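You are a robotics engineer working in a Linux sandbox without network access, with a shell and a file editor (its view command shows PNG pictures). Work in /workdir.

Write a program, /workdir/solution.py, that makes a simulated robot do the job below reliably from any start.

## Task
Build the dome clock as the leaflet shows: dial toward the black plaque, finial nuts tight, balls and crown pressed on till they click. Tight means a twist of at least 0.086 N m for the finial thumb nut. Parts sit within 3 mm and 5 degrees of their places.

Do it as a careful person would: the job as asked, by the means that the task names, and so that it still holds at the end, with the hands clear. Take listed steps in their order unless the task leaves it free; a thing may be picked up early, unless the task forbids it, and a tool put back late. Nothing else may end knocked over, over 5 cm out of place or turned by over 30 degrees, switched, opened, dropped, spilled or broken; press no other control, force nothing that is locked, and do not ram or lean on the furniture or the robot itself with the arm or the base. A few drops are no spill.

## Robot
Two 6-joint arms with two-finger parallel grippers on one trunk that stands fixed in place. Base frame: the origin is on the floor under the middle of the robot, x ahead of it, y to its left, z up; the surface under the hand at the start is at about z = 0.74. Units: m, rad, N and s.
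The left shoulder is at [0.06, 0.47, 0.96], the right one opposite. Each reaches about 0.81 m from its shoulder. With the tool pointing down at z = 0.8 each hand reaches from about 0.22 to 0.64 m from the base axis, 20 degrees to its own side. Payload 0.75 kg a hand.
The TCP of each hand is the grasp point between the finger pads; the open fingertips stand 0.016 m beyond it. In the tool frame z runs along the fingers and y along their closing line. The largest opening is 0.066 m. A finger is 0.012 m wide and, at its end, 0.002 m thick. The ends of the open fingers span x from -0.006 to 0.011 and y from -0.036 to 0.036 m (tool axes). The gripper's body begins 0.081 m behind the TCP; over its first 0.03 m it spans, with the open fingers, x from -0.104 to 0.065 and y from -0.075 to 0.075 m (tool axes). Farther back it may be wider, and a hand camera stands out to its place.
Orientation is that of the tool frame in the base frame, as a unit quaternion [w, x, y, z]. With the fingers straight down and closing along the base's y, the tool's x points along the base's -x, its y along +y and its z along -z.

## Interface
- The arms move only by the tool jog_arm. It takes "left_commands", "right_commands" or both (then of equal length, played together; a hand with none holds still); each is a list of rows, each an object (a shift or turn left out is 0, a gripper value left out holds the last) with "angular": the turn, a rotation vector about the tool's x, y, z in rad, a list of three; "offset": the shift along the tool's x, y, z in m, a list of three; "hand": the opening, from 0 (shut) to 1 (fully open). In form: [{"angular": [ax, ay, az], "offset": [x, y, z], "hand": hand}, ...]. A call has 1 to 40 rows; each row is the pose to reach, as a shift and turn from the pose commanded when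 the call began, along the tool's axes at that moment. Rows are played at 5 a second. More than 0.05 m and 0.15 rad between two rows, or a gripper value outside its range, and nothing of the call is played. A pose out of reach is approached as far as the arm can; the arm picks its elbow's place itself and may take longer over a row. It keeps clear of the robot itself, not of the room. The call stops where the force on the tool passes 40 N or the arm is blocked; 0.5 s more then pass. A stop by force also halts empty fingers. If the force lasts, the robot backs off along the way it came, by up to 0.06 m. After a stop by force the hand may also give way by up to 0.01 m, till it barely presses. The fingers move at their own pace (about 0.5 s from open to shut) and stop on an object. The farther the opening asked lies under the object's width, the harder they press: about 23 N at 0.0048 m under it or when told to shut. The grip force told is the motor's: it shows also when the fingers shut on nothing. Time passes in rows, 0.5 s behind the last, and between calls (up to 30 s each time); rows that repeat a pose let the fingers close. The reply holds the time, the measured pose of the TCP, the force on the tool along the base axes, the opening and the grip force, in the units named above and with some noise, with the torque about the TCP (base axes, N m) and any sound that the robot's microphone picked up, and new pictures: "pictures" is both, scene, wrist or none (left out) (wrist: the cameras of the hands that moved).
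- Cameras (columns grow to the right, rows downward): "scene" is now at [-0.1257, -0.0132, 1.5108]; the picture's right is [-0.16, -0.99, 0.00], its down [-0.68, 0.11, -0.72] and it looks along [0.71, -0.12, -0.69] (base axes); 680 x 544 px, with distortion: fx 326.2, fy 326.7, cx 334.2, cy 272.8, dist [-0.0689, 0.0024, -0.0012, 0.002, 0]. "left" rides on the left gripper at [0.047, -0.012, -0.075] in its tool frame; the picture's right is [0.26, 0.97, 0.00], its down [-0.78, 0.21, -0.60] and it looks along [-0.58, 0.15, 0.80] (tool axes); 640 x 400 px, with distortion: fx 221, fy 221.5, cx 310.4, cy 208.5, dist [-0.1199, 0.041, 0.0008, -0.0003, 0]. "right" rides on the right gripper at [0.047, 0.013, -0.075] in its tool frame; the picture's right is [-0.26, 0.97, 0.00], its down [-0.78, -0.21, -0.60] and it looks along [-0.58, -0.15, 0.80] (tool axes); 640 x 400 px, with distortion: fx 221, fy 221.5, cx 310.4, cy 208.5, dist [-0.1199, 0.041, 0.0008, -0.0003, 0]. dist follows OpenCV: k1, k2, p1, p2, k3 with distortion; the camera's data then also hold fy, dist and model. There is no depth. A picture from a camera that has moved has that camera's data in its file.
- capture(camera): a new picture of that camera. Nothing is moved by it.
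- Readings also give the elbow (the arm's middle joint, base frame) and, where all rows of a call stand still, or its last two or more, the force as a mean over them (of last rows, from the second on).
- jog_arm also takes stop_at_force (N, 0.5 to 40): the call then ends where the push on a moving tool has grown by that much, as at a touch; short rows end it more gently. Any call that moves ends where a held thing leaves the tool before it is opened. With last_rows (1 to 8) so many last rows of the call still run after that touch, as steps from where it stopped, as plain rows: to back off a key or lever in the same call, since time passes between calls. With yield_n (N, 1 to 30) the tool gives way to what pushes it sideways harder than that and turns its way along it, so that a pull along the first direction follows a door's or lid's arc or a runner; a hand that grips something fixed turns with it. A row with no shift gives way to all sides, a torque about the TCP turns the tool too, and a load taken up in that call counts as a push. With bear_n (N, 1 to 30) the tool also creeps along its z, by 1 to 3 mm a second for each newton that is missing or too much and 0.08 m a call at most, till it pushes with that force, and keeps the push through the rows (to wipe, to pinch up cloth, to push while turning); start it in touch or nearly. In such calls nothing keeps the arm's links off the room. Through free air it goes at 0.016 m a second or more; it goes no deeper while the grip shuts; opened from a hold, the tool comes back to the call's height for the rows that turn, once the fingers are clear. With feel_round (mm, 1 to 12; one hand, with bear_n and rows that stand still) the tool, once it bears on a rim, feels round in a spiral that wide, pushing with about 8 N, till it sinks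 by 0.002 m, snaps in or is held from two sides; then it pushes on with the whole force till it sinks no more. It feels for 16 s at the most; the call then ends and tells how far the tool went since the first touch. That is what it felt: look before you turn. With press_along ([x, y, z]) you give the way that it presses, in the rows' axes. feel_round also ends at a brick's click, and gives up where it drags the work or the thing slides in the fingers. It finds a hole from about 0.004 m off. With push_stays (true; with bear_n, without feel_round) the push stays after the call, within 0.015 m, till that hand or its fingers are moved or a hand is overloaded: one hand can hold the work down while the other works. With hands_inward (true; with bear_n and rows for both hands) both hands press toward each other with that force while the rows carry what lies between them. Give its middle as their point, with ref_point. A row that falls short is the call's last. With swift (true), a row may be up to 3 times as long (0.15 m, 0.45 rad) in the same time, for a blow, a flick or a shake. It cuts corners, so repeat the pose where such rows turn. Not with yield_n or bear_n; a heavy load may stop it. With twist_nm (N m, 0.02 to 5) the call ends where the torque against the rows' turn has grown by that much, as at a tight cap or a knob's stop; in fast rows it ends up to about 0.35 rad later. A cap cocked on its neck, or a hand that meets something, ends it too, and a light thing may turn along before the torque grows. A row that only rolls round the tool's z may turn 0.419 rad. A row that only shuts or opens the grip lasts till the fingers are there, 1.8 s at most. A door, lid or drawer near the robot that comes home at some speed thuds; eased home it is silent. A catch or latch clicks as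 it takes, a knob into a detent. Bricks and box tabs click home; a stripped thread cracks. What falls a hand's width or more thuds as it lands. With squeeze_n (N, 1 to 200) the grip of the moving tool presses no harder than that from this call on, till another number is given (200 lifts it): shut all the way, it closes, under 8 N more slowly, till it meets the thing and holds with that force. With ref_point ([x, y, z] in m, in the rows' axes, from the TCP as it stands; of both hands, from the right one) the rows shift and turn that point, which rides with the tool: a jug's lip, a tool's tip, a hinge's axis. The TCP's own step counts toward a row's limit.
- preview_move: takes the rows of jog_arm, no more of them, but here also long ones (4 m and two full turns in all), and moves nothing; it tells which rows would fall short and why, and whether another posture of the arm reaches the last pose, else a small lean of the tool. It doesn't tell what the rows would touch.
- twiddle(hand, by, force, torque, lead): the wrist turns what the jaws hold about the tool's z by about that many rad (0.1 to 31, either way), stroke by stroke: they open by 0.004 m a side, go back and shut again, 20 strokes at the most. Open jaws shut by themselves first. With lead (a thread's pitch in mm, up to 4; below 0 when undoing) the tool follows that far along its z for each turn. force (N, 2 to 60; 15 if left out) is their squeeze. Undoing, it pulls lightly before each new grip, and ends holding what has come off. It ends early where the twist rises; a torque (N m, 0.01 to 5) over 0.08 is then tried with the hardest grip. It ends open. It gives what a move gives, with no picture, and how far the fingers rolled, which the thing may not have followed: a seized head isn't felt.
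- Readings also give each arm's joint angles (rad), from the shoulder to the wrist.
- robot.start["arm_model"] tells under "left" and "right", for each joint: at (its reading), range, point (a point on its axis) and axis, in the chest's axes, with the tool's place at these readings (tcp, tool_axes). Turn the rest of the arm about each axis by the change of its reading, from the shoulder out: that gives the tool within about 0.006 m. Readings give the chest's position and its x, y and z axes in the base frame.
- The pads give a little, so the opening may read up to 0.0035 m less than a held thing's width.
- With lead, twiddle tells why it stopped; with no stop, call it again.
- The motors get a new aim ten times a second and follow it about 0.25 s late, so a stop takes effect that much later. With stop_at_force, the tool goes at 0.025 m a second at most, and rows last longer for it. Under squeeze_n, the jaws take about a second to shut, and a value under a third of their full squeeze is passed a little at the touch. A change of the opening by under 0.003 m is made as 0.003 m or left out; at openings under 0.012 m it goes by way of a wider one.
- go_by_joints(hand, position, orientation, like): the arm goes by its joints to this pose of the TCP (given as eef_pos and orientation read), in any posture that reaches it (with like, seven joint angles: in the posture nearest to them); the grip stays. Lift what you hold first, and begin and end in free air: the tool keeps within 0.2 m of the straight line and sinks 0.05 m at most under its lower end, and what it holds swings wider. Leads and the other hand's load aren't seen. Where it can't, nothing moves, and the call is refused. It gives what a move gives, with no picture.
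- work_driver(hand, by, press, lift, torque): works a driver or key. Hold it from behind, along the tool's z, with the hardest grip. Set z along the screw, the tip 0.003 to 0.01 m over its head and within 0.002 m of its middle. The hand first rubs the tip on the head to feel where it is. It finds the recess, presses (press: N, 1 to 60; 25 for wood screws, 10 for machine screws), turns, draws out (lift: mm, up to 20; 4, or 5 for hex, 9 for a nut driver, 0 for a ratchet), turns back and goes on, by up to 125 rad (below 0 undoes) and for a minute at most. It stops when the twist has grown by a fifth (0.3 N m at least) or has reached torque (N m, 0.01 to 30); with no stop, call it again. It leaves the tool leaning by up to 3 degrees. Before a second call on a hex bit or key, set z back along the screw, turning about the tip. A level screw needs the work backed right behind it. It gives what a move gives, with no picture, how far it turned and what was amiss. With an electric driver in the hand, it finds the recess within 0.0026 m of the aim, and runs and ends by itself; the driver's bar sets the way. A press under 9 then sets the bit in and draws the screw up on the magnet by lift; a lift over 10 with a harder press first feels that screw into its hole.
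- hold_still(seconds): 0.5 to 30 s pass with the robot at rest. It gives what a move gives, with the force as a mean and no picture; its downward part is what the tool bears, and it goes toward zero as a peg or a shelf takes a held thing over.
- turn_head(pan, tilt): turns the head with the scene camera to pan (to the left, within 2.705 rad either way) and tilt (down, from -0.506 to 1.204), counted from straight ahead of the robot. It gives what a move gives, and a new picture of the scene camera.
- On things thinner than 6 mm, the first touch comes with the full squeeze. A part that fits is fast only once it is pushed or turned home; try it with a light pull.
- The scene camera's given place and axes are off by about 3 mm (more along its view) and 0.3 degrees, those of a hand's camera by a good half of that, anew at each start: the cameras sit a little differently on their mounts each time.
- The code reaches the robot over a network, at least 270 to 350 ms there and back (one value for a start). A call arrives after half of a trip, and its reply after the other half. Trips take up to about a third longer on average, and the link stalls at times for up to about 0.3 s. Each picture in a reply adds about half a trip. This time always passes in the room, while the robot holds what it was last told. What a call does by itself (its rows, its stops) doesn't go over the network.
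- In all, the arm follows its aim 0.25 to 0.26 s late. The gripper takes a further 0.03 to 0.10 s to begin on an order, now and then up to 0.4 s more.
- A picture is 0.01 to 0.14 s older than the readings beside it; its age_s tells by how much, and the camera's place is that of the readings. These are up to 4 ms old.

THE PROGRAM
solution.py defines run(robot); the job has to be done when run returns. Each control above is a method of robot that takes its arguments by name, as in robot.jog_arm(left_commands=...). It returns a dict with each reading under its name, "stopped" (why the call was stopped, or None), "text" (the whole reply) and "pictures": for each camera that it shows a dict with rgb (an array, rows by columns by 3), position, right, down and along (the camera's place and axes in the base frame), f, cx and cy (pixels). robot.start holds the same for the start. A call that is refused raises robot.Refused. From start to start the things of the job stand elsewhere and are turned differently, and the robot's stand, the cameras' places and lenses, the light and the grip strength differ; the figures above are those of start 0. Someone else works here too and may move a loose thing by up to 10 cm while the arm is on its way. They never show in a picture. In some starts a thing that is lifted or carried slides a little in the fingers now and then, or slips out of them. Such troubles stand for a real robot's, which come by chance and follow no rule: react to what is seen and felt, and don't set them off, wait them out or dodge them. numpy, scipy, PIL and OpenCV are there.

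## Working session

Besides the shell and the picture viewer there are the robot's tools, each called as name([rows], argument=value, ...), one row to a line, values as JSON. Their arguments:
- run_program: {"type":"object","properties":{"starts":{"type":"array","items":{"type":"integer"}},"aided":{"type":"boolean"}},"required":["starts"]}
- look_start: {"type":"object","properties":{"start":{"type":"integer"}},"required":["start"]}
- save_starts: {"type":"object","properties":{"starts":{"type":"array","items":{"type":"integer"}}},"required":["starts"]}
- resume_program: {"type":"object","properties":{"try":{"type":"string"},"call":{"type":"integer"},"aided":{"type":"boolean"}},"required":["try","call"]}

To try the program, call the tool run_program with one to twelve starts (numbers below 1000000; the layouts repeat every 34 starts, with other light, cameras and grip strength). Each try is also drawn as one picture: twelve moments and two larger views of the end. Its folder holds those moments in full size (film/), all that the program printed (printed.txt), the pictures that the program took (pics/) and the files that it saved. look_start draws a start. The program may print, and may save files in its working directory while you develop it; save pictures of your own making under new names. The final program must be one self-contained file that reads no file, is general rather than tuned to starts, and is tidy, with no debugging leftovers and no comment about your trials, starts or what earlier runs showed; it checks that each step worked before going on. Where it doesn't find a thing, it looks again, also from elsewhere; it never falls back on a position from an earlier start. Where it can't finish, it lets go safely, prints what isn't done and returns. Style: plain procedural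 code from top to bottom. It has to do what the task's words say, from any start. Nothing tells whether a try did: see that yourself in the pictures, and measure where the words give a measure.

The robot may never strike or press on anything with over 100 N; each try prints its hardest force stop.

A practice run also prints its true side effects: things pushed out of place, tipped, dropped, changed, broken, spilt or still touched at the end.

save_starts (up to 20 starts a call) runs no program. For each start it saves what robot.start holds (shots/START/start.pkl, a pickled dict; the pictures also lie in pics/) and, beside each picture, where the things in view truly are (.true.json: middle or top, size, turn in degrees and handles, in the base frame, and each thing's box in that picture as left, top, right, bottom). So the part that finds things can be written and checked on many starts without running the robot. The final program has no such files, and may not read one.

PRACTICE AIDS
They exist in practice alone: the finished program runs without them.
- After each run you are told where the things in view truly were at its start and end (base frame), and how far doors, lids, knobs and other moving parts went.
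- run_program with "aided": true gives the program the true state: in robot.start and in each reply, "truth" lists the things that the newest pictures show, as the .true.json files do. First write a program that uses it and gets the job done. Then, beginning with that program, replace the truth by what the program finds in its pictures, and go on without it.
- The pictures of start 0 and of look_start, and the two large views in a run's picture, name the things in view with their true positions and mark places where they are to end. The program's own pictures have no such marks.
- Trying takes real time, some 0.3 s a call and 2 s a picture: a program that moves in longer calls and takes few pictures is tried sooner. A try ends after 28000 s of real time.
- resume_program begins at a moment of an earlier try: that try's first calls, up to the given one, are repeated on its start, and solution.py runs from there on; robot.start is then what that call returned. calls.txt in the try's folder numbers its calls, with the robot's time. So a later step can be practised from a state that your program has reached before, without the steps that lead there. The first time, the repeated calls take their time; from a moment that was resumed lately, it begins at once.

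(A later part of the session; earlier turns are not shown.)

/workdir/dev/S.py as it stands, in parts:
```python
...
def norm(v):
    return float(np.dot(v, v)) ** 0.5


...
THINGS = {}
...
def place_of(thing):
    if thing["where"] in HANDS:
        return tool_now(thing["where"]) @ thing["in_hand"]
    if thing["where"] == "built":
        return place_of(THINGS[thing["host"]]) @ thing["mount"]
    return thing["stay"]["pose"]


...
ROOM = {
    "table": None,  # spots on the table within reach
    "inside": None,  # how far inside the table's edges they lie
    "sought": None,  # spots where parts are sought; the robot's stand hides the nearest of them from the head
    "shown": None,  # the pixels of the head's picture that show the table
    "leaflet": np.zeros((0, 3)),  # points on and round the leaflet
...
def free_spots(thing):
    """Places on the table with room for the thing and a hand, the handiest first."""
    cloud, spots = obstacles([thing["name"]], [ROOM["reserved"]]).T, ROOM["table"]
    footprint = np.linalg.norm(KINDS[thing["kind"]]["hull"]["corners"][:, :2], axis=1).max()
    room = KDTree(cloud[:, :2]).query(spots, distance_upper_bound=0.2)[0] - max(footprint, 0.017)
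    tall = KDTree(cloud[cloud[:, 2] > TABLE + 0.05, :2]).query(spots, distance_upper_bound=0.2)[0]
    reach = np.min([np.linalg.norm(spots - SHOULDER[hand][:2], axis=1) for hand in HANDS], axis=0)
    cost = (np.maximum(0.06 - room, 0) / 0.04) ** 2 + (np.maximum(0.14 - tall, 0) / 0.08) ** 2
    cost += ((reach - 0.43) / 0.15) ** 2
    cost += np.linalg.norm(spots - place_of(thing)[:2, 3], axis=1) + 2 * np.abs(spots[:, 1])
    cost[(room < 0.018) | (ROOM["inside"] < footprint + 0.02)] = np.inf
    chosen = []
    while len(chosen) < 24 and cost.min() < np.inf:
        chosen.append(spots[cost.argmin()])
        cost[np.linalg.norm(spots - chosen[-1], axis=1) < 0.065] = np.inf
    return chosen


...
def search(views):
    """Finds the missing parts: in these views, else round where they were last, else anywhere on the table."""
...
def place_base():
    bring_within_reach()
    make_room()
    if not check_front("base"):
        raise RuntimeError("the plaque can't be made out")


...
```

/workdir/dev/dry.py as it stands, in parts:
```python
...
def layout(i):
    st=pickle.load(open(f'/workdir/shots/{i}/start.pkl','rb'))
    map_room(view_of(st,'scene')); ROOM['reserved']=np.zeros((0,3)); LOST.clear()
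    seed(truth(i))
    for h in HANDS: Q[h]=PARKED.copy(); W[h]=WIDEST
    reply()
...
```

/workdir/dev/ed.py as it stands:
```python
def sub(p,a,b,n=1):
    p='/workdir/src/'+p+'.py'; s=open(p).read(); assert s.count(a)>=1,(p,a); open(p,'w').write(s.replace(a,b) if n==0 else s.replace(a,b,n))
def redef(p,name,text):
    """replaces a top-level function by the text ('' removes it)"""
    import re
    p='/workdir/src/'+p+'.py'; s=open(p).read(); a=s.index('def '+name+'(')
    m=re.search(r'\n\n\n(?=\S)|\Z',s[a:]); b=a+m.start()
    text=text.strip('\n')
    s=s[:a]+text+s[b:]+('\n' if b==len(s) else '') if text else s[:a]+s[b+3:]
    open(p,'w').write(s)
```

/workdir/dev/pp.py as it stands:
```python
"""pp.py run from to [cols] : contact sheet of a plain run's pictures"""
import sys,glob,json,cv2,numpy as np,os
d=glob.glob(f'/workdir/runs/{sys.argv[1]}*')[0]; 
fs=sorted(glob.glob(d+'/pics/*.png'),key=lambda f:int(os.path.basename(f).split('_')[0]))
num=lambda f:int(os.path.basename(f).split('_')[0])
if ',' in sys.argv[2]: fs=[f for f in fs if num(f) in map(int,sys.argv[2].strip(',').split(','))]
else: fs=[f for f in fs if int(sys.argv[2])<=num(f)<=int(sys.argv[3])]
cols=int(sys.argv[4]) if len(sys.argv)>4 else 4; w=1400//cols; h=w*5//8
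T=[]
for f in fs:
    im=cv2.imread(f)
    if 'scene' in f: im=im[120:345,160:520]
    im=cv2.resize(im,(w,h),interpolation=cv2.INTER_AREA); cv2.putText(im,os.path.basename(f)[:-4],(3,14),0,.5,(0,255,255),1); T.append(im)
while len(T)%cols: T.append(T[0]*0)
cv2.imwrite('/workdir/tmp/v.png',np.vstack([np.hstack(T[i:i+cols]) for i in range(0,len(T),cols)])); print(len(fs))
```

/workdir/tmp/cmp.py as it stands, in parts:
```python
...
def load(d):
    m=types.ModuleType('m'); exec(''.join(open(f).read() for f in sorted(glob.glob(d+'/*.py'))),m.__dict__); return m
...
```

```bash
cd /workdir; cat > tmp/ends.py <<'E'
import sys,glob,cv2,numpy as np,os
T=[]
for d in sorted(glob.glob(f'/workdir/runs/{sys.argv[1]}_start*')):
    fs=sorted(glob.glob(d+'/pics/*.png'),key=lambda f:int(os.path.basename(f).split('_')[0]))
    hs=[f for f in fs if 'scene' not in f]
    im=cv2.imread(hs[-int(sys.argv[2])]); im=im[0:330,100:540]; cv2.putText(im,d[-3:],(3,20),0,.7,(0,255,255),2); T.append(im)
while len(T)%4: T.append(T[0]*0)
cv2.imwrite('/workdir/tmp/v.png',np.vstack([np.hstack(T[i:i+4]) for i in range(0,len(T),4)]))
E
python tmp/ends.py 053 2
python - <<'E'
import re,glob,numpy as np
for d in sorted(glob.glob('/workdir/runs/052_*')):
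    L=open(d+'/log.txt').read().split('\n'); out=[]; cur=None
    for l in L:
        if l.startswith('> tighten'): cur=[]; out.append(cur)
        elif l.startswith(('> settle_base','!!')): cur=None
        elif cur is not None:
            m=re.search(r'T\[[^,]*, [^,]*, ([^]]*)\] w([\d.]+)',l)
            if m and float(m.group(2))<20: cur.append((float(m.group(1)),'twist_nm' in l))
    print(d[-3:], [(round(np.median([t for t,f in c if f]),2), [t for t,f in c][-3:]) for c in out if c], sum('snap' in l or 'click' in l for l in L if 'heard' in l))
E
```

```text
436 [(np.float64(0.05), [0.0, 0.18, 0.22]), (np.float64(0.06), [0.09, 0.25, 0.32])] 5
437 [(np.float64(0.07), [-0.09, 0.2, 0.21]), (np.float64(0.05), [0.11, 0.25, 0.32])] 5
438 [(np.float64(0.04), [0.15, 0.16, 0.19]), (np.float64(0.06), [0.09, 0.18, 0.25])] 5
439 [(np.float64(0.05), [0.15, 0.21, 0.23]), (np.float64(0.05), [-0.01, 0.21, 0.21])] 5
440 [(np.float64(0.06), [-0.03, 0.18, 0.18]), (np.float64(0.05), [0.06, 0.27, 0.33])] 4
441 [(np.float64(0.06), [0.17, 0.28, 0.26]), (np.float64(0.05), [0.14, 0.22, 0.22])] 5
442 [(np.float64(0.06), [0.15, 0.21, 0.27]), (np.float64(0.05), [-0.1, 0.17, 0.26])] 5
443 [(np.float64(0.06), [-0.02, 0.2, 0.21]), (np.float64(0.05), [0.06, 0.18, 0.17])] 4
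444 [(np.float64(0.05), [0.19, 0.15, 0.22]), (np.float64(0.05), [-0.01, 0.17, 0.26])] 5
445 [(np.float64(0.05), [0.12, 0.23, 0.27]), (np.float64(0.06), [0.04, 0.18, 0.26])] 5
446 [(np.float64(0.05), [0.0, 0.27, 0.26]), (np.float64(0.05), [0.15, 0.2, 0.24])] 5
447 [(np.float64(0.06), [0.04, 0.21, 0.18]), (np.float64(0.05), [0.16, 0.24, 0.23])] 5
```

View /workdir/tmp/v.png

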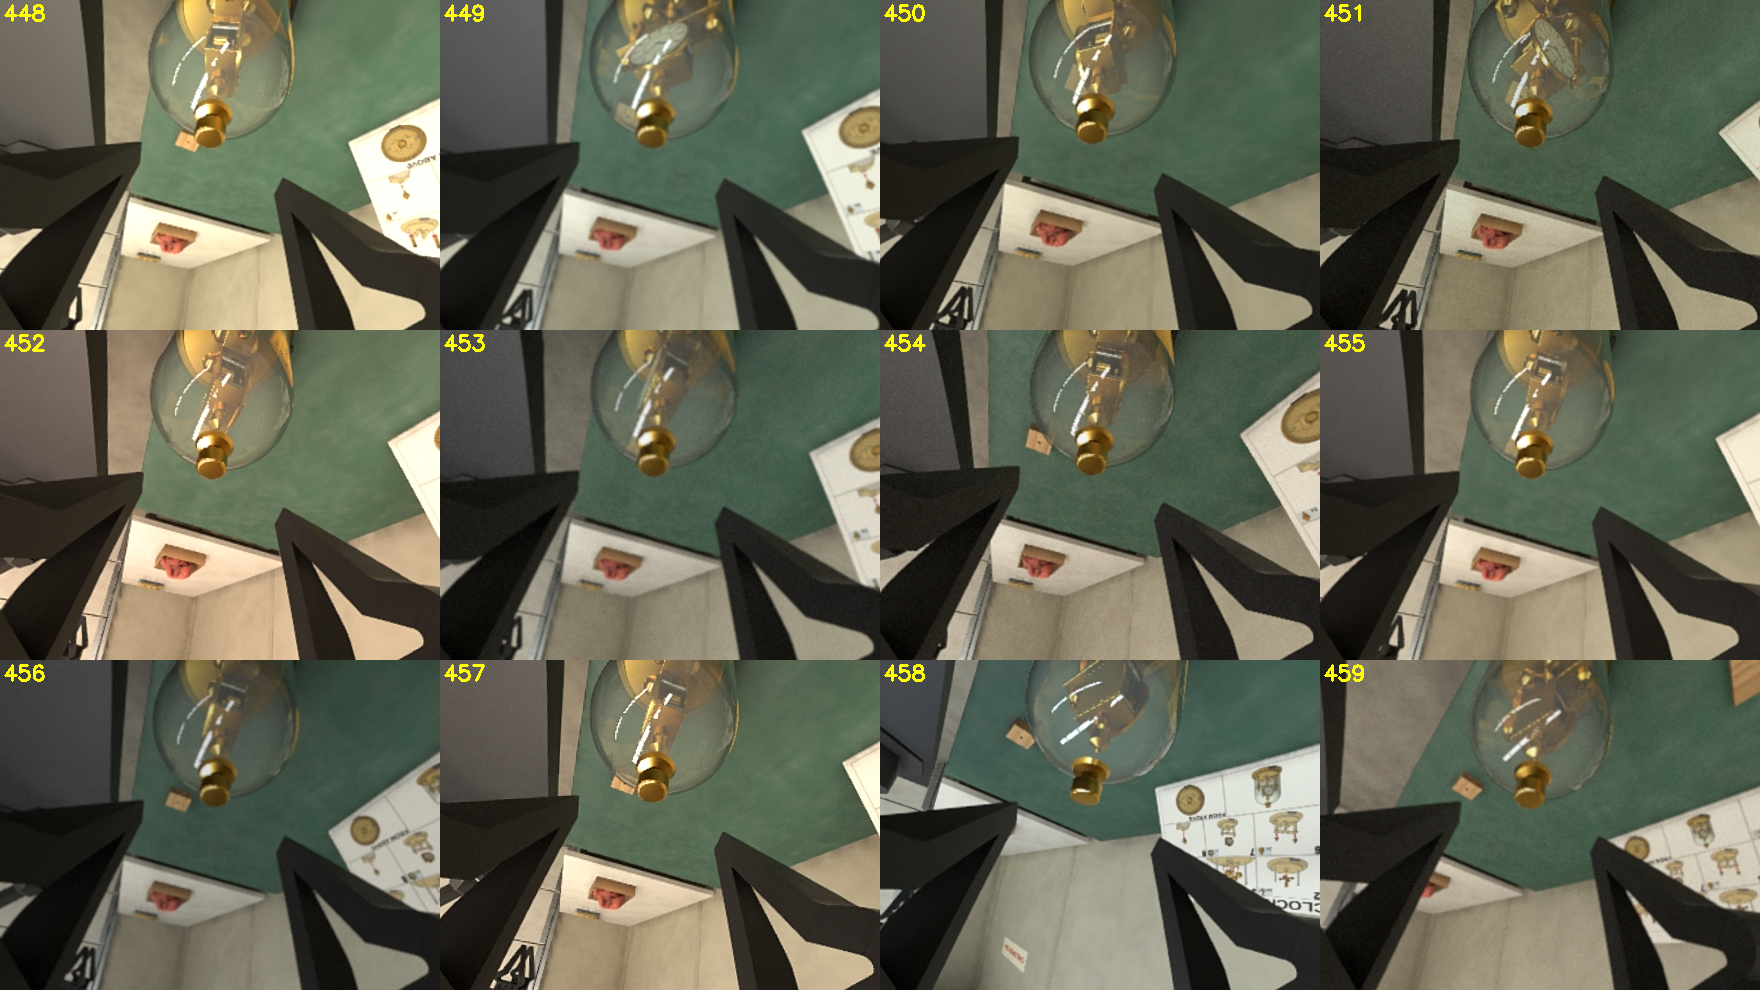

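```bash
cd /workdir; cat > tmp/balls.py <<'E'
import sys,glob,cv2,numpy as np,os,json
T=[]
for s,(x,y) in {452:(.327,.009),453:(.33,.004),455:(.332,.005),457:(.303,-.008),458:(.304,-.003)}.items():
    d=f'/workdir/runs/053_start{s}'
    fs=sorted(glob.glob(d+'/pics/*.png'),key=lambda f:int(os.path.basename(f).split('_')[0]))
    c=[]
    for f in fs[-60:-14]:
        if 'scene' in f: continue
        j=json.load(open(f[:-3]+'json')); j=j.get('camera',j) if isinstance(j.get('camera',None),dict) else j
        p=np.array([x,y,.796])-j['position']; v=np.array([j['right'],j['down'],j['along']])@p
        if v[2]<=0: continue
        u=v[:2]/v[2]; r2=u@u; u=u*(1-.12*r2+.041*r2*r2)*221+[310,208]
        if 70<u[0]<570 and 45<u[1]<200 and np.linalg.norm(p)<.27: c.append((f,u,-p[2]/np.linalg.norm(p)))
    c=sorted(c,key=lambda t:t[2])[:4]
    for f,u,_ in c+c[:1]*(4-len(c)):
        im=cv2.getRectSubPix(cv2.imread(f),(130,100),(float(u[0]),float(u[1]))); im=cv2.resize(im,(325,250),interpolation=cv2.INTER_CUBIC)
        cv2.putText(im,f'{s} '+os.path.basename(f)[:-4],(3,16),0,.55,(0,255,255),1); T.append(im)
cv2.imwrite('/workdir/tmp/v.png',np.vstack([np.hstack(T[i:i+4]) for i in range(0,len(T),4)]))
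E
python tmp/balls.py
```

```text
(no output)
```

View /workdir/tmp/v.png

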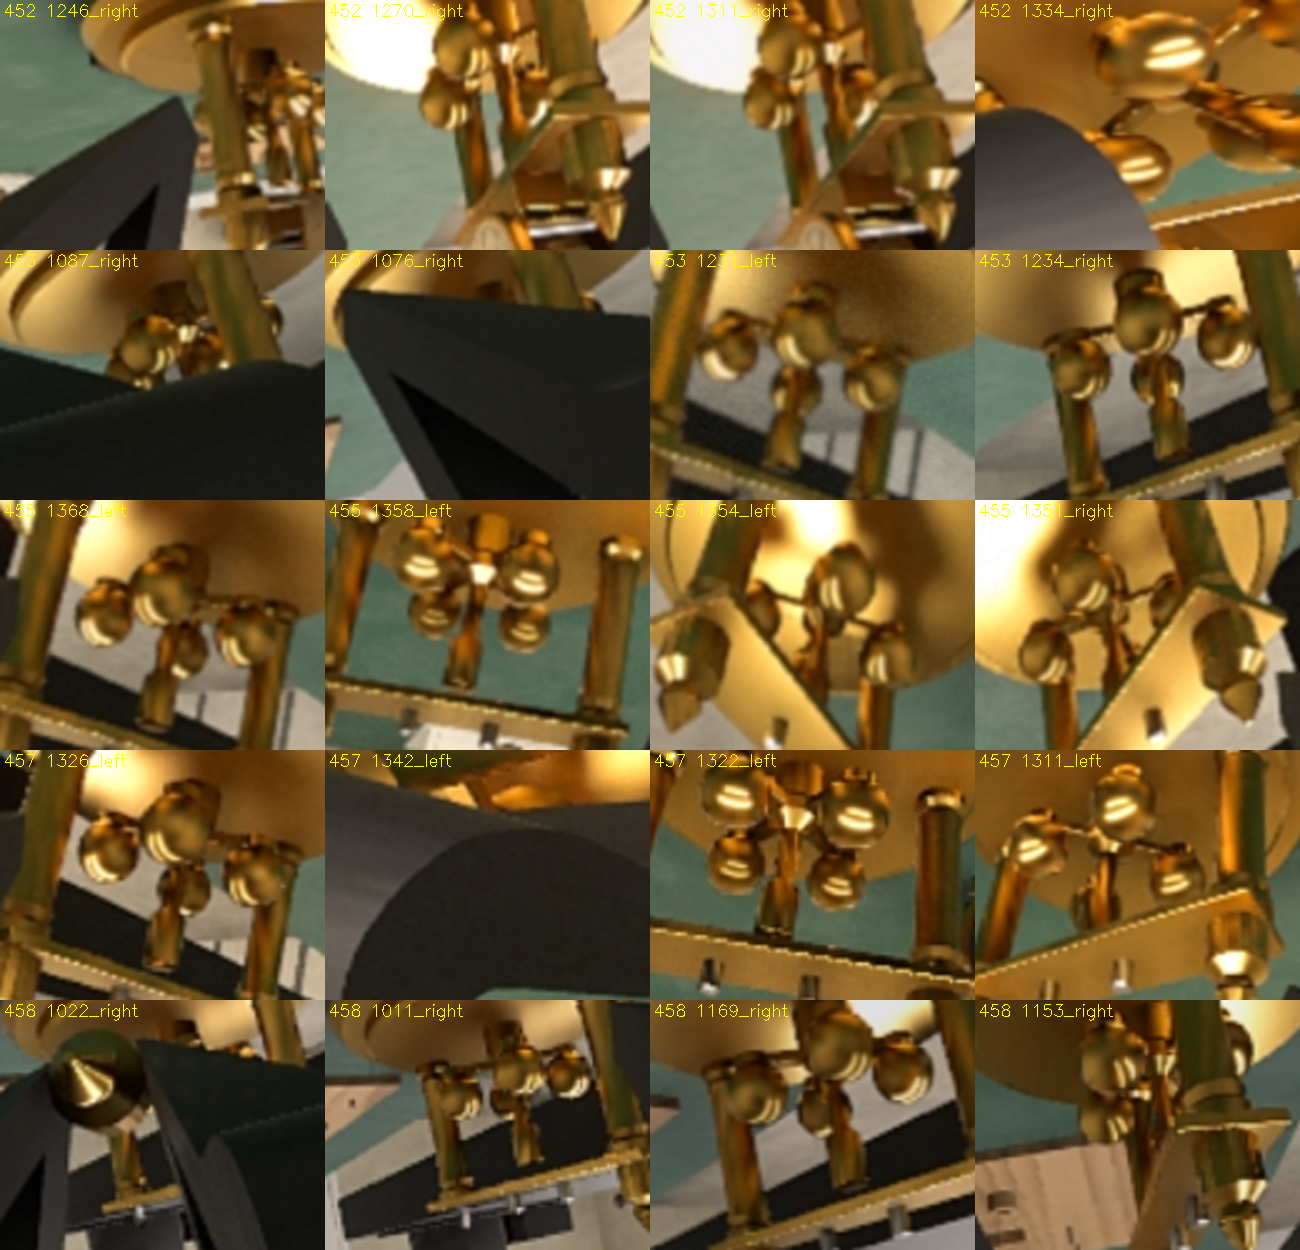

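```bash
cd /workdir; ls runs/053_start452/pics | grep png | awk -F_ '$1>1215 && $1<1400' | sort -n | tr '\n' ' '; python dev/pp.py 053_start452 1235 1345 6
```

```text
1217_right.png 1225_right.png 1229_right.png 1240_right.png 1243_right.png 1246_right.png 1249_right.png 1260_scene.png 1262_left.png 1266_left.png 1270_right.png 1272_right.png 1274_right.png 1277_left.png 1280_right.png 1283_right.png 1286_right.png 1301_scene.png 1303_left.png 1307_left.png 1311_right.png 1313_right.png 1315_right.png 1318_left.png 1321_right.png 1324_right.png 1332_right.png 1334_right.png 1346_right.png 1349_right.png 1352_right.png 1355_right.png 1364_right.png 1368_right.png 1370_right.png 1398_left.png 25
```

View /workdir/tmp/v.png

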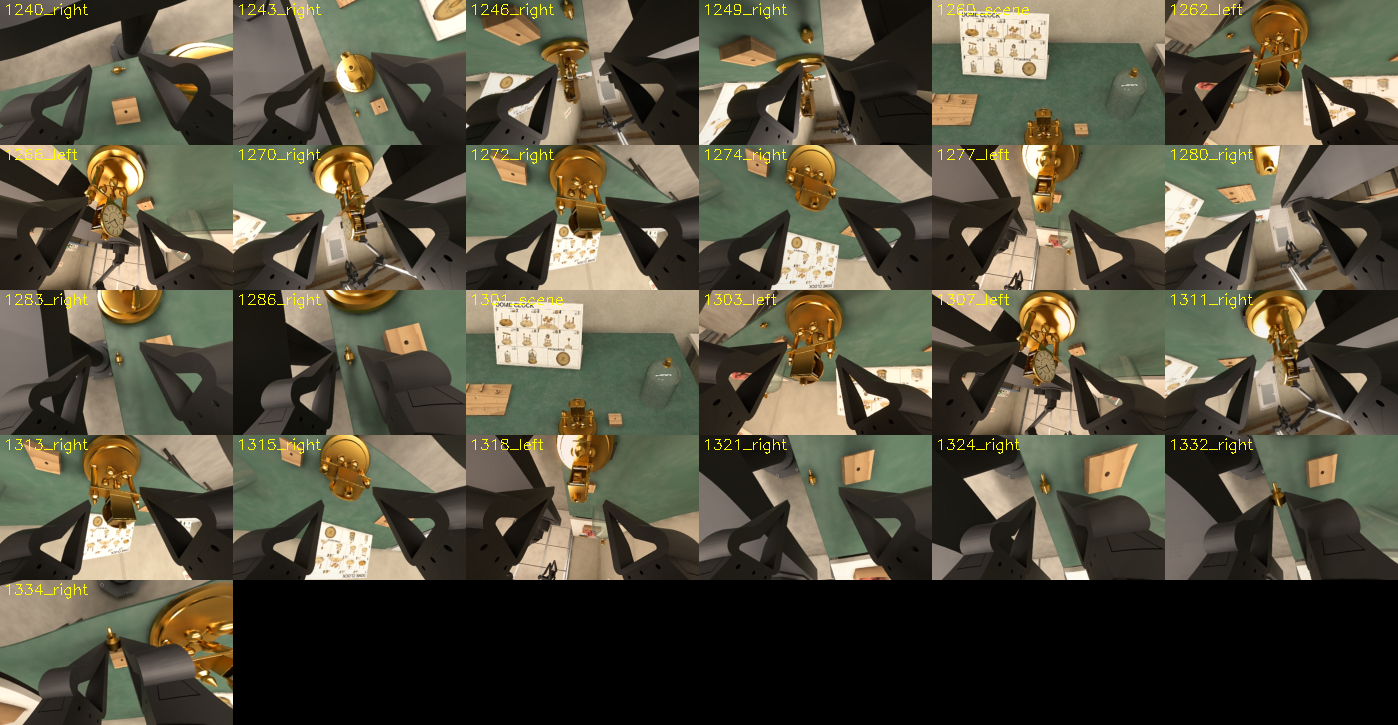

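```bash
cd /workdir; cat tmp/rp1.py; cat dev/replay.py | head -60; (timeout 280 python tmp/rp1.py 053_start450 2>&1 | cut -c1-260 | tail -32)
```

```text
import sys; sys.path.insert(0,'/workdir/dev')
from replay import *
setup(sys.argv[1])
f=S.find; lk=S.likeliest; rec=[]
def likeliest(v,k,s):
    o=lk(v,k,s); rec.append((k,s,o[0])); return o
S.likeliest=likeliest
def find(names,views):
    rec.clear(); f(names,views)
    if 'crown' in names:
        T={}
        for k,s,sc in rec: T.setdefault(tuple(np.round(s*1e3).astype(int).tolist()),{})[k]=round(float(sc),2)
        for s,d in T.items(): print('    ',s,d)
        pickle.dump((views,{k:getattr(S,k) for k in STATE}),open('/workdir/tmp/rp1.pkl','wb'))
    print('find',state(names))
S.find=find
S.survey()
"""replays the survey of a plain run from its pictures"""
import sys; sys.path.insert(0,'/workdir/dev')
from H import *
import json
from scipy.spatial.transform import Rotation
R0=replies('051_start426')
def nominal(h):
    r=next(r for r in R0.values() if h in r.get('pictures',{})); p=r['pictures'][h]
    return inverse(read_pose(r,h))@pose_of(p['position'],np.array([p['right'],p['down'],p['along']],float).T)
def reply_of(f,prev):
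    cam=f.split('_')[-1][:-4]; p=json.load(open(f[:-4]+'.json')); p['rgb']=cv2.imread(f)[...,::-1].copy()
    r=dict(prev,pictures={cam:p})
    if cam!='scene':
        u,_,vt=np.linalg.svd(np.array([p['right'],p['down'],p['along']],float).T)
        m=nominal(cam); a,_,b=np.linalg.svd(m[:3,:3]); m[:3,:3]=a@b
        tool=pose_of(p['position'],u@vt)@inverse(m); q=joints_for(cam,tool)
        x,y,z,w=Rotation.from_matrix(tool[:3,:3]).as_quat()
        r.update({cam+'_eef_pos':tool[:3,3],cam+'_orientation':[w,x,y,z],cam+'_joint angles':np.insert(q,2,0),cam+'_gripper_width':.066})
    return cam,r
def setup(run,first=1):
    fs=sorted(glob.glob(f'/workdir/runs/{run}*/pics/*.png'),key=lambda f:int(os.path.basename(f).split('_')[0]))
    fs=[f for f in fs if int(os.path.basename(f).split('_')[0])>=first]
    S.NOW['reply']=R0[0]
    def nxt(*a):
        f=fs.pop(0); cam,S.NOW['reply']=reply_of(f,S.NOW['reply']); v=view_of(S.NOW['reply'],cam); v['n']=os.path.basename(f)[:-4]; print('  pic',v['n']); return v
    S.look_from=S.overview=nxt; S.play=lambda *a,**k:True; S.aim_of=lambda h:np.eye(4)
  pic 116_left
  pic 120_right
  pic 122_right
  pic 124_right
  pic 126_right
     (533, 263) {'nut': 0.51, 'crown': 0.48, 'ball': 1.17}
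     (299, 188) {'nut': 0.5, 'crown': 0.46, 'ball': 1.12}
     (269, 488) {'nut': 0.4, 'crown': 0.39, 'ball': 1.15}
     (473, -94) {'nut': 1.01, 'crown': 0.6, 'ball': 0.43}
     (329, -220) {'nut': 0.66, 'crown': 0.97, 'ball': 0.32}
     (434, 266) {'nut': 0.52, 'crown': 0.4, 'ball': 1.16}
     (482, 473) {'nut': 0.39, 'crown': 0.36, 'ball': 0.28}
     (293, -73) {'nut': 0.65, 'crown': 0.38, 'ball': 0.13}
     (227, -85) {'nut': -0.6, 'crown': -0.6, 'ball': -0.6}
     (440, 338) {'nut': 0.03, 'crown': 0.19, 'ball': 0.26}
     (302, -121) {'nut': 0.11, 'crown': 0.11, 'ball': 0.1}
     (401, 518) {'nut': 0.19, 'crown': 0.17, 'ball': 0.14}
     (332, -124) {'nut': -0.26, 'crown': -0.31, 'ball': 0.09}
     (287, -160) {'nut': -0.32, 'crown': -0.32, 'ball': -0.48}
find ball 1:l [533.5 261.8 739.9]y0.0t0.0; ball 2:l [432.6 267.2 739.9]y0.0t0.0; ball 3:l [268.9 488.7 740. ]y-0.0t0.0; ball 4:l [299.4 189.2 739.9]y-0.0t0.0; nut 1:l [481.4 -90.2 747.8]y29.1t90.0; nut 2:l [292.9 -82.4 748.1]y93.5t90.0; crown:l [ 320.1 -234.4 
  pic 129_right
  pic 131_right
  pic 133_right
  pic 139_left
  pic 142_left
  pic 147_right
  pic 155_scene
  pic 157_left
  pic 159_left
  pic 161_left
  pic 163_left
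  pic 167_right
```

```bash
cd /workdir; (timeout 280 python tmp/rp1.py 053_start455 2>&1 | cut -c1-260 | tail -32); ls runs/053_start455/pics | grep png | awk -F_ '$1<330' | sort -n | tr '\n' ' '
```

```text
     (288, 183) {'nut': 0.41, 'ball': 0.46, 'crown': 0.42}
     (522, 180) {'nut': 0.18, 'ball': 0.11, 'crown': 0.17}
     (507, 270) {'nut': -0.01, 'ball': -0.21, 'crown': -0.06}
     (372, 33) {'nut': 0.91, 'ball': 0.21, 'crown': 0.42}
     (519, 351) {'nut': 0.22, 'ball': 0.22, 'crown': 0.23}
     (567, 432) {'nut': 0.17, 'ball': 0.17, 'crown': 0.17}
     (537, 288) {'nut': -0.24, 'ball': -0.36, 'crown': -0.23}
     (345, -171) {'nut': -0.22, 'ball': -0.23, 'crown': -0.17}
     (270, -135) {'nut': -0.22, 'ball': -0.29, 'crown': -0.23}
     (564, 453) {'nut': 0.27, 'ball': 0.2, 'crown': 0.27}
     (492, 204) {'nut': 0.09, 'ball': -0.18, 'crown': -0.04}
find ball 1:l [322.7 434.6 739.9]y0.0t0.0; ball 2:l [614.7 506.5 740. ]y0.0t0.0; ball 3:l [559.2 362.2 748. ]y0.0t0.0; ball 4:l [392.  554.3 740. ]y0.0t0.0; nut 1:l [ 438.6 -360.2  747.9]y-55.4t90.0; nut 2:l [359.8  39.1 747.9]y-64.0t90.0; crown:l [ 602.5 -258
  pic 236_scene
Traceback (most recent call last):
  File "/workdir/tmp/rp1.py", line 17, in <module>
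    S.survey()
    ~~~~~~~~^^
  File "/workdir/dev/S.py", line 2135, in survey
    search(views)
    ~~~~~~^^^^^^^
  File "/workdir/dev/S.py", line 2113, in search
    confirm(names, views, stage < 3)
    ~~~~~~~^^^^^^^^^^^^^^^^^^^^^^^^^
  File "/workdir/dev/S.py", line 2034, in confirm
    views += close_views([middle_of(THINGS[name])], 0.07, 1, views[first:])
             ~~~~~~~~~~~^^^^^^^^^^^^^^^^^^^^^^^^^^^^^^^^^^^^^^^^^^^^^^^^^^^
  File "/workdir/dev/S.py", line 2051, in close_views
    views.append(take_in(look_from(*place)))
                 ~~~~~~~^^^^^^^^^^^^^^^^^^^
  File "/workdir/dev/S.py", line 1891, in take_in
    raise RuntimeError("the base is no longer where it was")
RuntimeError: the base is no longer where it was
000_left.png 000_right.png 000_scene.png 006_scene.png 008_left.png 011_left.png 013_left.png 016_left.png 020_right.png 022_right.png 025_right.png 027_right.png 031_left.png 034_left.png 038_left.png 043_right.png 049_left.png 054_right.png 057_right.png 059_right.png 063_left.png 066_left.png 070_right.png 075_right.png 078_right.png 084_left.png 087_left.png 090_left.png 099_left.png 102_left.png 113_left.png 117_scene.png 119_left.png 121_left.png 125_right.png 128_left.png 131_left.png 134_left.png 138_left.png 147_left.png 149_left.png 162_left.png 164_scene.png 166_left.png 169_left.png 190_left.png 192_left.png 195_right.png 198_right.png 200_scene.png 203_left.png 206_left.png 226_left.png 229_left.png 232_right.png 234_right.png 236_scene.png 238_left.png 241_left.png 243_left.png 246_left.png 255_left.png 258_left.png 260_left.png 262_left.png 278_left.png 281_right.png 285_left.png 287_left.png 290_left.png 292_left.png 296_left.png 301_left.png 304_left.png 312_left.png 316_left.png 319_left.png 321_left.png 
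```

```bash
cd /workdir; python dev/pp.py 053_start450 1 156 7; cp tmp/v.png tmp/v1.png;  python dev/pp.py 053_start455 236 470 8; cp tmp/v.png tmp/v2.png
```

```text
45
57
```

View /workdir/tmp/v1.png

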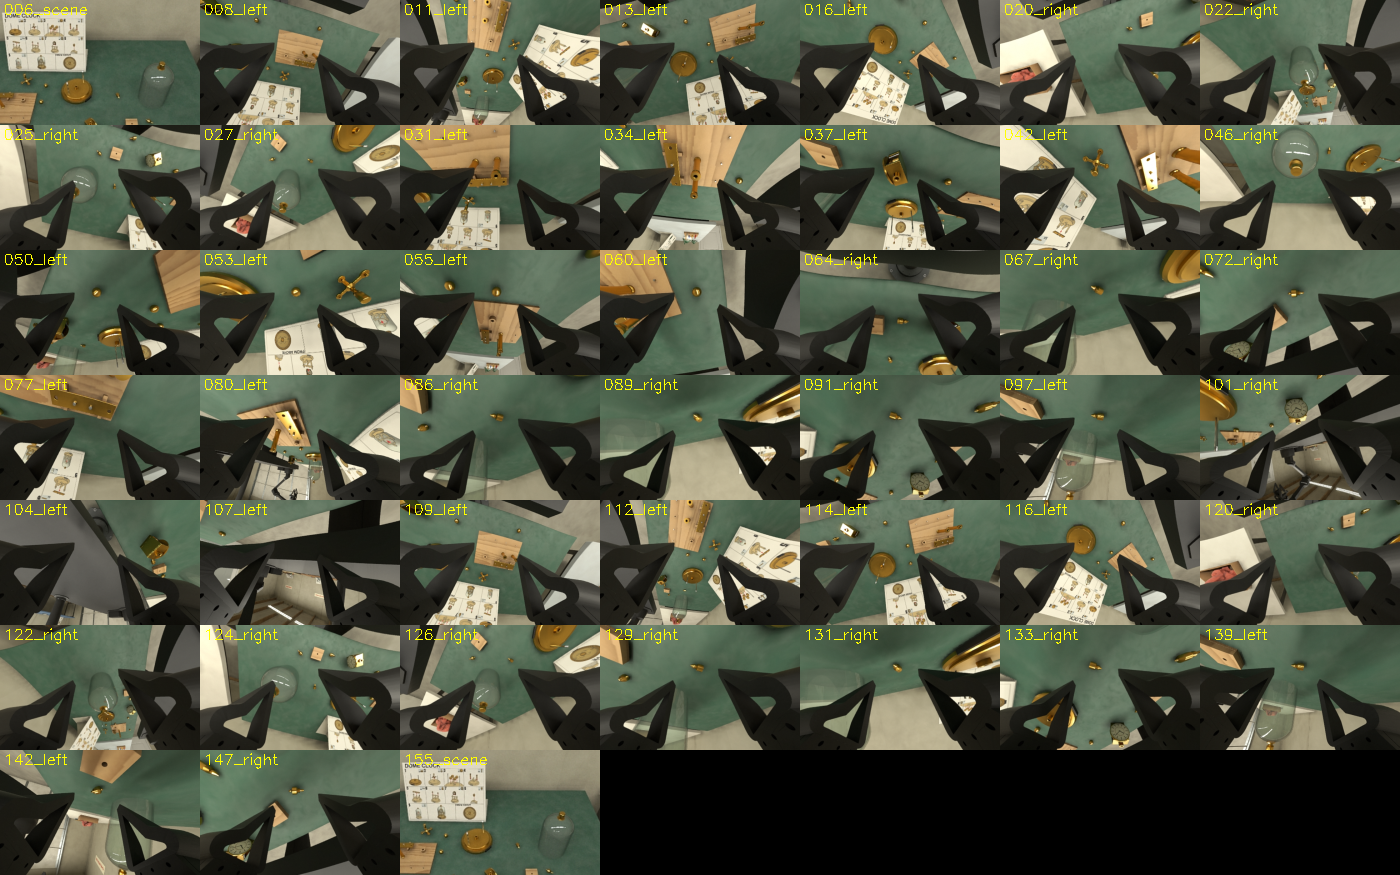

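View /workdir/tmp/v2.png

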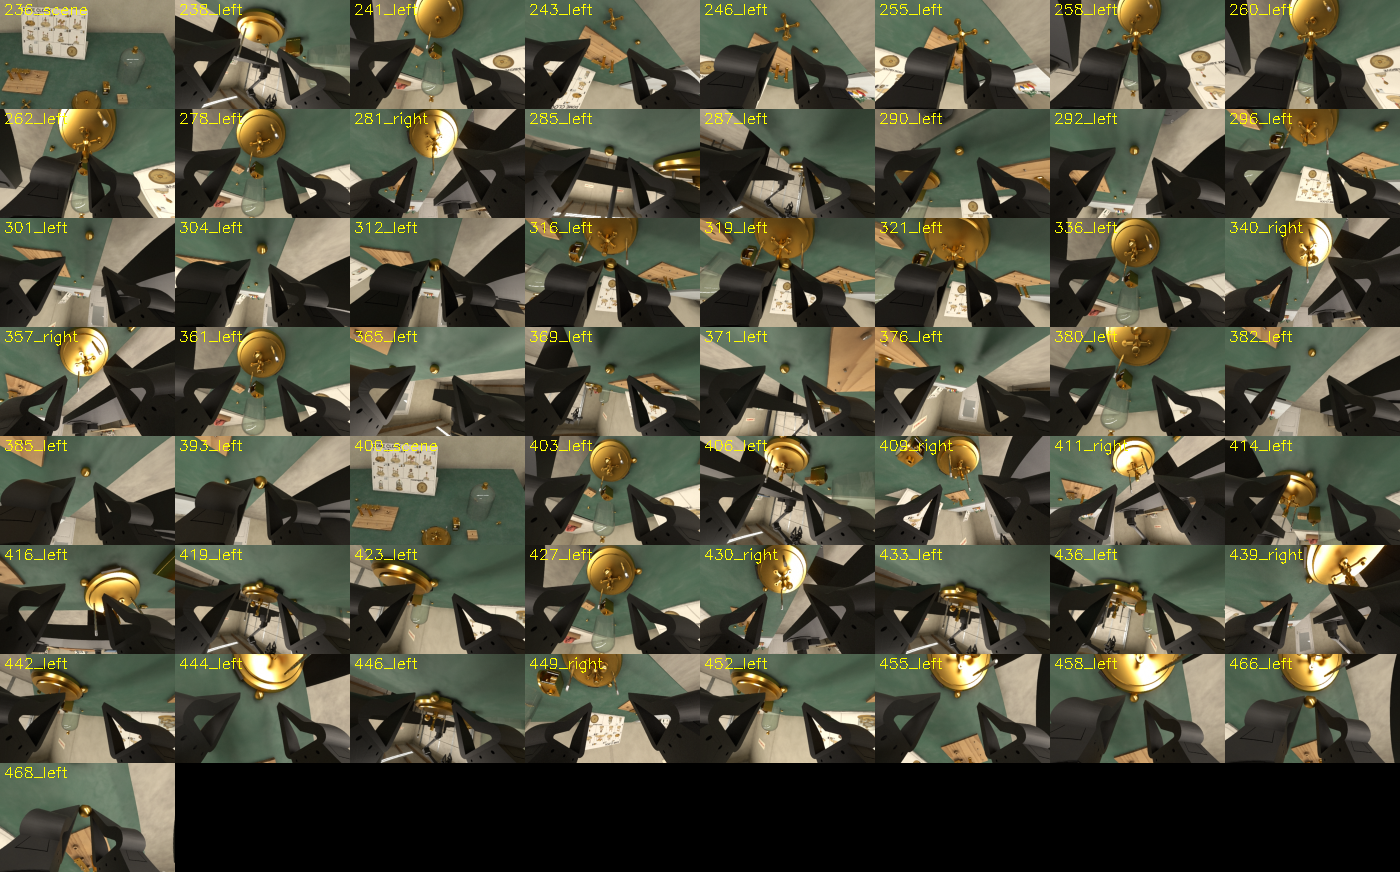

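```bash
cd /workdir/dev; cat dry.py | head -70
```

```text
"""kinematic dry run: dry.py layouts... (no vision, no physics)"""
import sys,time,traceback; sys.path.insert(0,'/workdir/dev'); sys.path.insert(0,'/workdir/tmp')
from du import *
import S
V='-v' in sys.argv
Q={}; W={}; C={'t':0,'want':None}; EV=[]
class Robot:
    class Refused(Exception): pass
S.NOW['robot']=Robot
def reply():
    r={'stopped':None,'text':''}
    for h in HANDS:
        p=tool_at(h,Q[h]); x,y,z,w=Rotation.from_matrix(p[:3,:3]).as_quat()
        r.update({h+'_eef_pos':p[:3,3],h+'_orientation':[w,x,y,z],h+'_joint angles':np.insert(Q[h],2,0),h+'_gripper_width':W[h],h+'_wrist_force':[0,0,0],h+'_wrist_torque':[0,0,0]})
    S.NOW['reply']=r; return r
def check(h):
    th=held_by(h)
def slide(h,goal,**k):
    st=tool_now(h)
    for s in np.linspace(0,1,6)[1:]:
        q=true_joints(h,between(st,goal,s),Q[h])
        if q is None: raise RuntimeError('slide out of reach')
        if (q<JOINT_LOW).any() or (q>JOINT_HIGH).any(): raise RuntimeError('slide joint limit')
        Q[h]=q
    reply(); C['t']+=1.8; return True
def swing(h,q,splits=2): C['t']+=3; Q[h]=np.array(q); reply(); return True
def set_opening(h,o,**k):
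    W[h]=o if o>0 or C['want'] is None else C['want']; C['want']=None if o==0 else C['want']; reply(); C['t']+=1.5
def picture(h):
    C['t']+=1.3; return {'pose':tool_now(h)@MOUNT[h],'seen':list(THINGS),'camera':h}
reach0=S.reach_for
def reach_for(t,plan):
    reach0(t,plan); C['want']=plan['widths'][0]+.003
    EV.append(f"take {t['name']} {plan['hand'][0]} lean{tilt_of(plan['take']['tool']@FLIP)/DEG:.0f} c{plan['cost']:.1f}")
sd0=S.set_down
def set_down(t,plan): EV.append(f"  down {np.round(plan['goal'][:2,3],2)} tilt{tilt_of(plan['goal'])/DEG:.0f}"); sd0(t,plan)
drag0=S.drag
def drag(plan):
    a=place_of(THINGS['base']); drag0(plan); b=place_of(THINGS['base']); EV.append(f"  drag {np.round(a[:2,3],2)} {yaw_of(a)/DEG:.0f} -> {np.round(b[:2,3],2)} {yaw_of(b)/DEG:.0f}")
def press(h,g,f,**k): S.NOW['part']['clicked']=True; return True
def screw(h,f,free): C['t']+=70; set_opening(h,.026)
def ft(thing,first,views,within): return 2
def eb(name):
    V=[]; c=middle_of(THINGS[name]); o=[]
    for k in range(4):
        pl=viewpoint(c,.045,V,low=True)
        if not pl: o.append('none'); break
        V.append(look_from(*pl)); d=V[-1]['pose'][:3,3]-c; o.append(f"{pl[0][0]}{np.arctan2(d[1],d[0])/DEG:.0f}/{np.arcsin(d[2]/norm(d))/DEG:.0f}/{norm(d)*1e3:.0f}")
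    EV.append(f"EXAM {np.round(c[:2],2)} "+' '.join(o))
def sink(h,g): return slide(h,g)
S.glance=lambda: (S.park(),True)[1]
for k,f in dict(slide=slide,swing=swing,set_opening=set_opening,picture=picture,look=picture,look_for=lambda t,h:True,take_in=lambda v:v,notice=lambda v,n=None:list(THINGS),measure_held=lambda *a:True,
  sink=sink,let_down=lambda h,g,e,s:slide(h,shifted(g,s*UP)),nudge=lambda *a:None,rest=lambda *a,**k:True,press=press,screw_down=screw,find_turn=ft,find_rods=lambda v,w:put('base',place_of(THINGS['base']),doubt_of(.001)),
  front_evidence=lambda *a:1.,reach_for=reach_for,set_down=set_down,drag=drag,take_stock=lambda:None,sits=lambda *a:True,examine_ball=eb,dome_is_home=lambda:True).items(): setattr(S,k,f)
def layout(i):
    st=pickle.load(open(f'/workdir/shots/{i}/start.pkl','rb'))
    map_room(view_of(st,'scene')); ROOM['reserved']=np.zeros((0,3)); LOST.clear()
    seed(truth(i))
    for h in HANDS: Q[h]=PARKED.copy(); W[h]=WIDEST
    reply()
if __name__=='__main__':
  for i in [int(a) for a in sys.argv[1:] if a[0]!='-']:
    layout(i); C['t']=0; EV.clear(); t0=time.time(); times=[]; res='ok'
    for title,step in S.STEPS[1:]:
        t1=time.time()
        try: step()
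        except RuntimeError as e: res=f'FAIL {title}: {e}'; break
        except Exception: res=traceback.format_exc(); break
        times.append(round(time.time()-t1))
    b=place_of(THINGS['base'])
```

```bash
cd /workdir/dev; cat > ../tmp/pa.py <<'E'
import sys; sys.path.insert(0,'/workdir/dev')
from dry import *
for i in [int(a) for a in sys.argv[1:]]:
    layout(i); EV.clear(); t=time.time()
    try: S.place_base(); res=''
    except RuntimeError as e: res='FAIL '+str(e)
    o=[]
    for a,b in zip(EV,EV[1:]):
        if 'down' in b: o.append(a.split()[1][:4]+b.split('down')[1].split('tilt')[0].strip())
    print(i,res,np.round(place_of(THINGS['base'])[:2,3],2),' '.join(o),f'{time.time()-t:.0f}s',flush=True)
E
ls ../shots | sort -n | tr '\n' ' '; (timeout 270 python ../tmp/pa.py $(seq 0 2 33) > ../tmp/pa_a0.txt 2>&1 &  timeout 270 python ../tmp/pa.py $(seq 1 2 33) > ../tmp/pa_a1.txt 2>&1; wait)
python - <<'E'
from ed import *
sub('h_grips','''    cost += ((reach - 0.43) / 0.15) ** 2
''','''    cost += ((reach - 0.43) / 0.15) ** 2 + (np.maximum(0.1 - ROOM["inside"], 0) / 0.04) ** 2  # things roll
''')
E
python -c "import du,H"
(timeout 270 python ../tmp/pa.py $(seq 0 2 33) > ../tmp/pa_b0.txt 2>&1 &  timeout 270 python ../tmp/pa.py $(seq 1 2 33) > ../tmp/pa_b1.txt 2>&1; wait)
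cat ../tmp/pa_a?.txt | sort -n; echo; cat ../tmp/pa_b?.txt | sort -n
```

```text
0 1 2 3 4 5 6 7 8 9 10 11 12 13 14 15 16 17 18 19 20 21 22 23 24 25 26 27 28 29 30 31 32 33 0  [0.38 0.  ] pend[ 0.34 -0.24] ball[ 0.32 -0.11] nut[ 0.46 -0.28] move[ 0.47 -0.45] ball[ 0.5  -0.21] 19s
1  [0.32 0.04] pend[0.34 0.24] ball[ 0.26 -0.11] 7s
2  [ 0.39 -0.  ] move[ 0.35 -0.16] ball[ 0.5  -0.18] ball[ 0.45 -0.34] nut[ 0.46 -0.42] 15s
3  [ 0.34 -0.01] nut[0.26 0.13] 15s
4  [ 0.31 -0.03] nut[ 0.42 -0.25] 7s
5  [0.38 0.  ] ball[ 0.32 -0.14] nut[ 0.43 -0.22] 7s
6  [0.34 0.02] nut[0.3  0.15] nut[ 0.29 -0.2 ] 11s
7  [0.31 0.01] move[ 0.49 -0.44] nut[ 0.36 -0.13] crow[0.52 0.19] 18s
8  [ 0.31 -0.02] move[0.37 0.22] nut[0.28 0.13] 14s
9  [ 0.3  -0.04] nut[ 0.43 -0.13] 6s
10  [0.32 0.  ] pend[ 0.42 -0.25] 6s
11  [0.34 0.  ] move[ 0.44 -0.29] nut[ 0.46 -0.12] nut[ 0.28 -0.13] 16s
12  [ 0.36 -0.01]  1s
13  [0.33 0.  ] ball[0.29 0.18] nut[ 0.27 -0.15] 8s
14  [0.31 0.  ] ball[0.32 0.16] nut[ 0.42 -0.15] 6s
15  [ 0.31 -0.01] nut[0.24 0.14] 6s
16  [0.38 0.  ]  1s
17  [0.38 0.  ] ball[ 0.32 -0.21] nut[0.36 0.15] 6s
18  [ 0.31 -0.  ] nut[ 0.34 -0.2 ] crow[ 0.28 -0.18] 12s
19  [0.31 0.06] pend[ 0.42 -0.16] 6s
20  [0.3  0.01] pend[0.47 0.24] move[ 0.53 -0.18] 10s
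21  [ 0.31 -0.02]  1s
22  [0.38 0.  ] nut[ 0.41 -0.18] crow[0.34 0.2 ] 10s
23  [ 0.33 -0.01]  1s
24  [ 0.38 -0.  ] move[0.35 0.18] ball[ 0.33 -0.14] 8s
25  [0.31 0.03] ball[ 0.46 -0.26] ball[0.36 0.17] nut[ 0.26 -0.12] 8s
26  [0.33 0.  ] move[ 0.49 -0.28] 7s
27  [0.32 0.01] nut[ 0.35 -0.22] 7s
28  [0.33 0.  ] ball[ 0.31 -0.16] ball[0.34 0.26] nut[ 0.36 -0.17] 6s
29  [0.32 0.02]  0s
30  [0.39 0.01] nut[ 0.31 -0.12] 5s
31  [0.3 0. ] nut[ 0.39 -0.22] crow[ 0.41 -0.13] 9s
32  [0.31 0.01] ball[0.3  0.18] nut[0.38 0.19] crow[ 0.26 -0.16] 10s
33  [0.32 0.01] move[0.32 0.21] ball[0.47 0.22] ball[ 0.4  -0.19] 12s

0  [0.38 0.  ] pend[0.5  0.45] ball[ 0.38 -0.26] nut[ 0.46 -0.28] move[ 0.47 -0.45] ball[ 0.5  -0.21] 15s
1  [0.32 0.04] pend[0.34 0.24] ball[0.48 0.46] 6s
2  [ 0.39 -0.  ] move[ 0.49 -0.16] ball[ 0.45 -0.34] ball[ 0.38 -0.15] nut[ 0.46 -0.42] 11s
3  [ 0.34 -0.01] nut[0.51 0.23] 14s
4  [ 0.31 -0.03] nut[ 0.42 -0.25] 5s
5  [0.38 0.  ] ball[ 0.43 -0.21] nut[ 0.39 -0.18] 5s
6  [0.34 0.02] nut[0.5  0.43] nut[0.46 0.51] 9s
7  [0.31 0.01] move[ 0.49 -0.44] nut[ 0.36 -0.13] crow[0.52 0.19] 14s
8  [ 0.31 -0.02] move[0.37 0.22] nut[ 0.5  -0.44] 11s
9  [ 0.3  -0.04] nut[ 0.43 -0.13] 4s
10  [0.32 0.  ] pend[ 0.42 -0.25] 5s
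11  [0.34 0.  ] move[ 0.44 -0.29] nut[ 0.46 -0.12] nut[ 0.41 -0.11] 13s
12  [ 0.36 -0.01]  1s
13  [0.33 0.  ] ball[0.33 0.2 ] nut[ 0.34 -0.3 ] 6s
14  [0.31 0.  ] ball[0.32 0.16] nut[ 0.42 -0.15] 5s
15  [ 0.31 -0.01] nut[0.34 0.28] 5s
16  [0.38 0.  ]  1s
17  [0.38 0.  ] ball[ 0.39 -0.21] nut[0.36 0.15] 6s
18  [ 0.31 -0.  ] nut[ 0.34 -0.2 ] crow[0.51 0.48] 11s
19  [0.31 0.06] pend[ 0.42 -0.16] 6s
20  [0.3  0.01] pend[0.47 0.24] move[ 0.53 -0.14] 11s
21  [ 0.31 -0.02]  1s
22  [0.38 0.  ] nut[ 0.41 -0.18] crow[0.34 0.2 ] 12s
23  [ 0.33 -0.01]  2s
24  [ 0.38 -0.  ] move[0.38 0.18] ball[ 0.44 -0.34] 9s
25  [0.31 0.03] ball[ 0.46 -0.26] ball[0.36 0.17] nut[ 0.4  -0.33] 8s
26  [0.33 0.  ] move[ 0.49 -0.28] 8s
27  [0.32 0.01] nut[ 0.35 -0.22] 8s
28  [0.33 0.  ] ball[ 0.32 -0.16] ball[0.34 0.26] nut[ 0.38 -0.17] 8s
29  [0.32 0.02]  0s
30  [0.39 0.01] nut[ 0.4 -0.3] 6s
31  [0.3 0. ] nut[ 0.39 -0.22] crow[ 0.41 -0.13] 11s
32  [0.31 0.01] ball[0.31 0.18] nut[0.38 0.19] crow[ 0.52 -0.36] 14s
33  [0.32 0.01] move[0.32 0.21] ball[0.47 0.22] ball[ 0.4  -0.19] 14s
```

```bash
cd /workdir; python tmp/unused.py; awk 'length>120' dev/S.py; cp dev/S.py solution.py; cp dev/S.py tmp/S_054.py; diff tmp/S_053.py solution.py
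```

```text
unused run
local unused unload pose
1456c1456
<     cost += ((reach - 0.43) / 0.15) ** 2
---
>     cost += ((reach - 0.43) / 0.15) ** 2 + (np.maximum(0.1 - ROOM["inside"], 0) / 0.04) ** 2  # things roll
```

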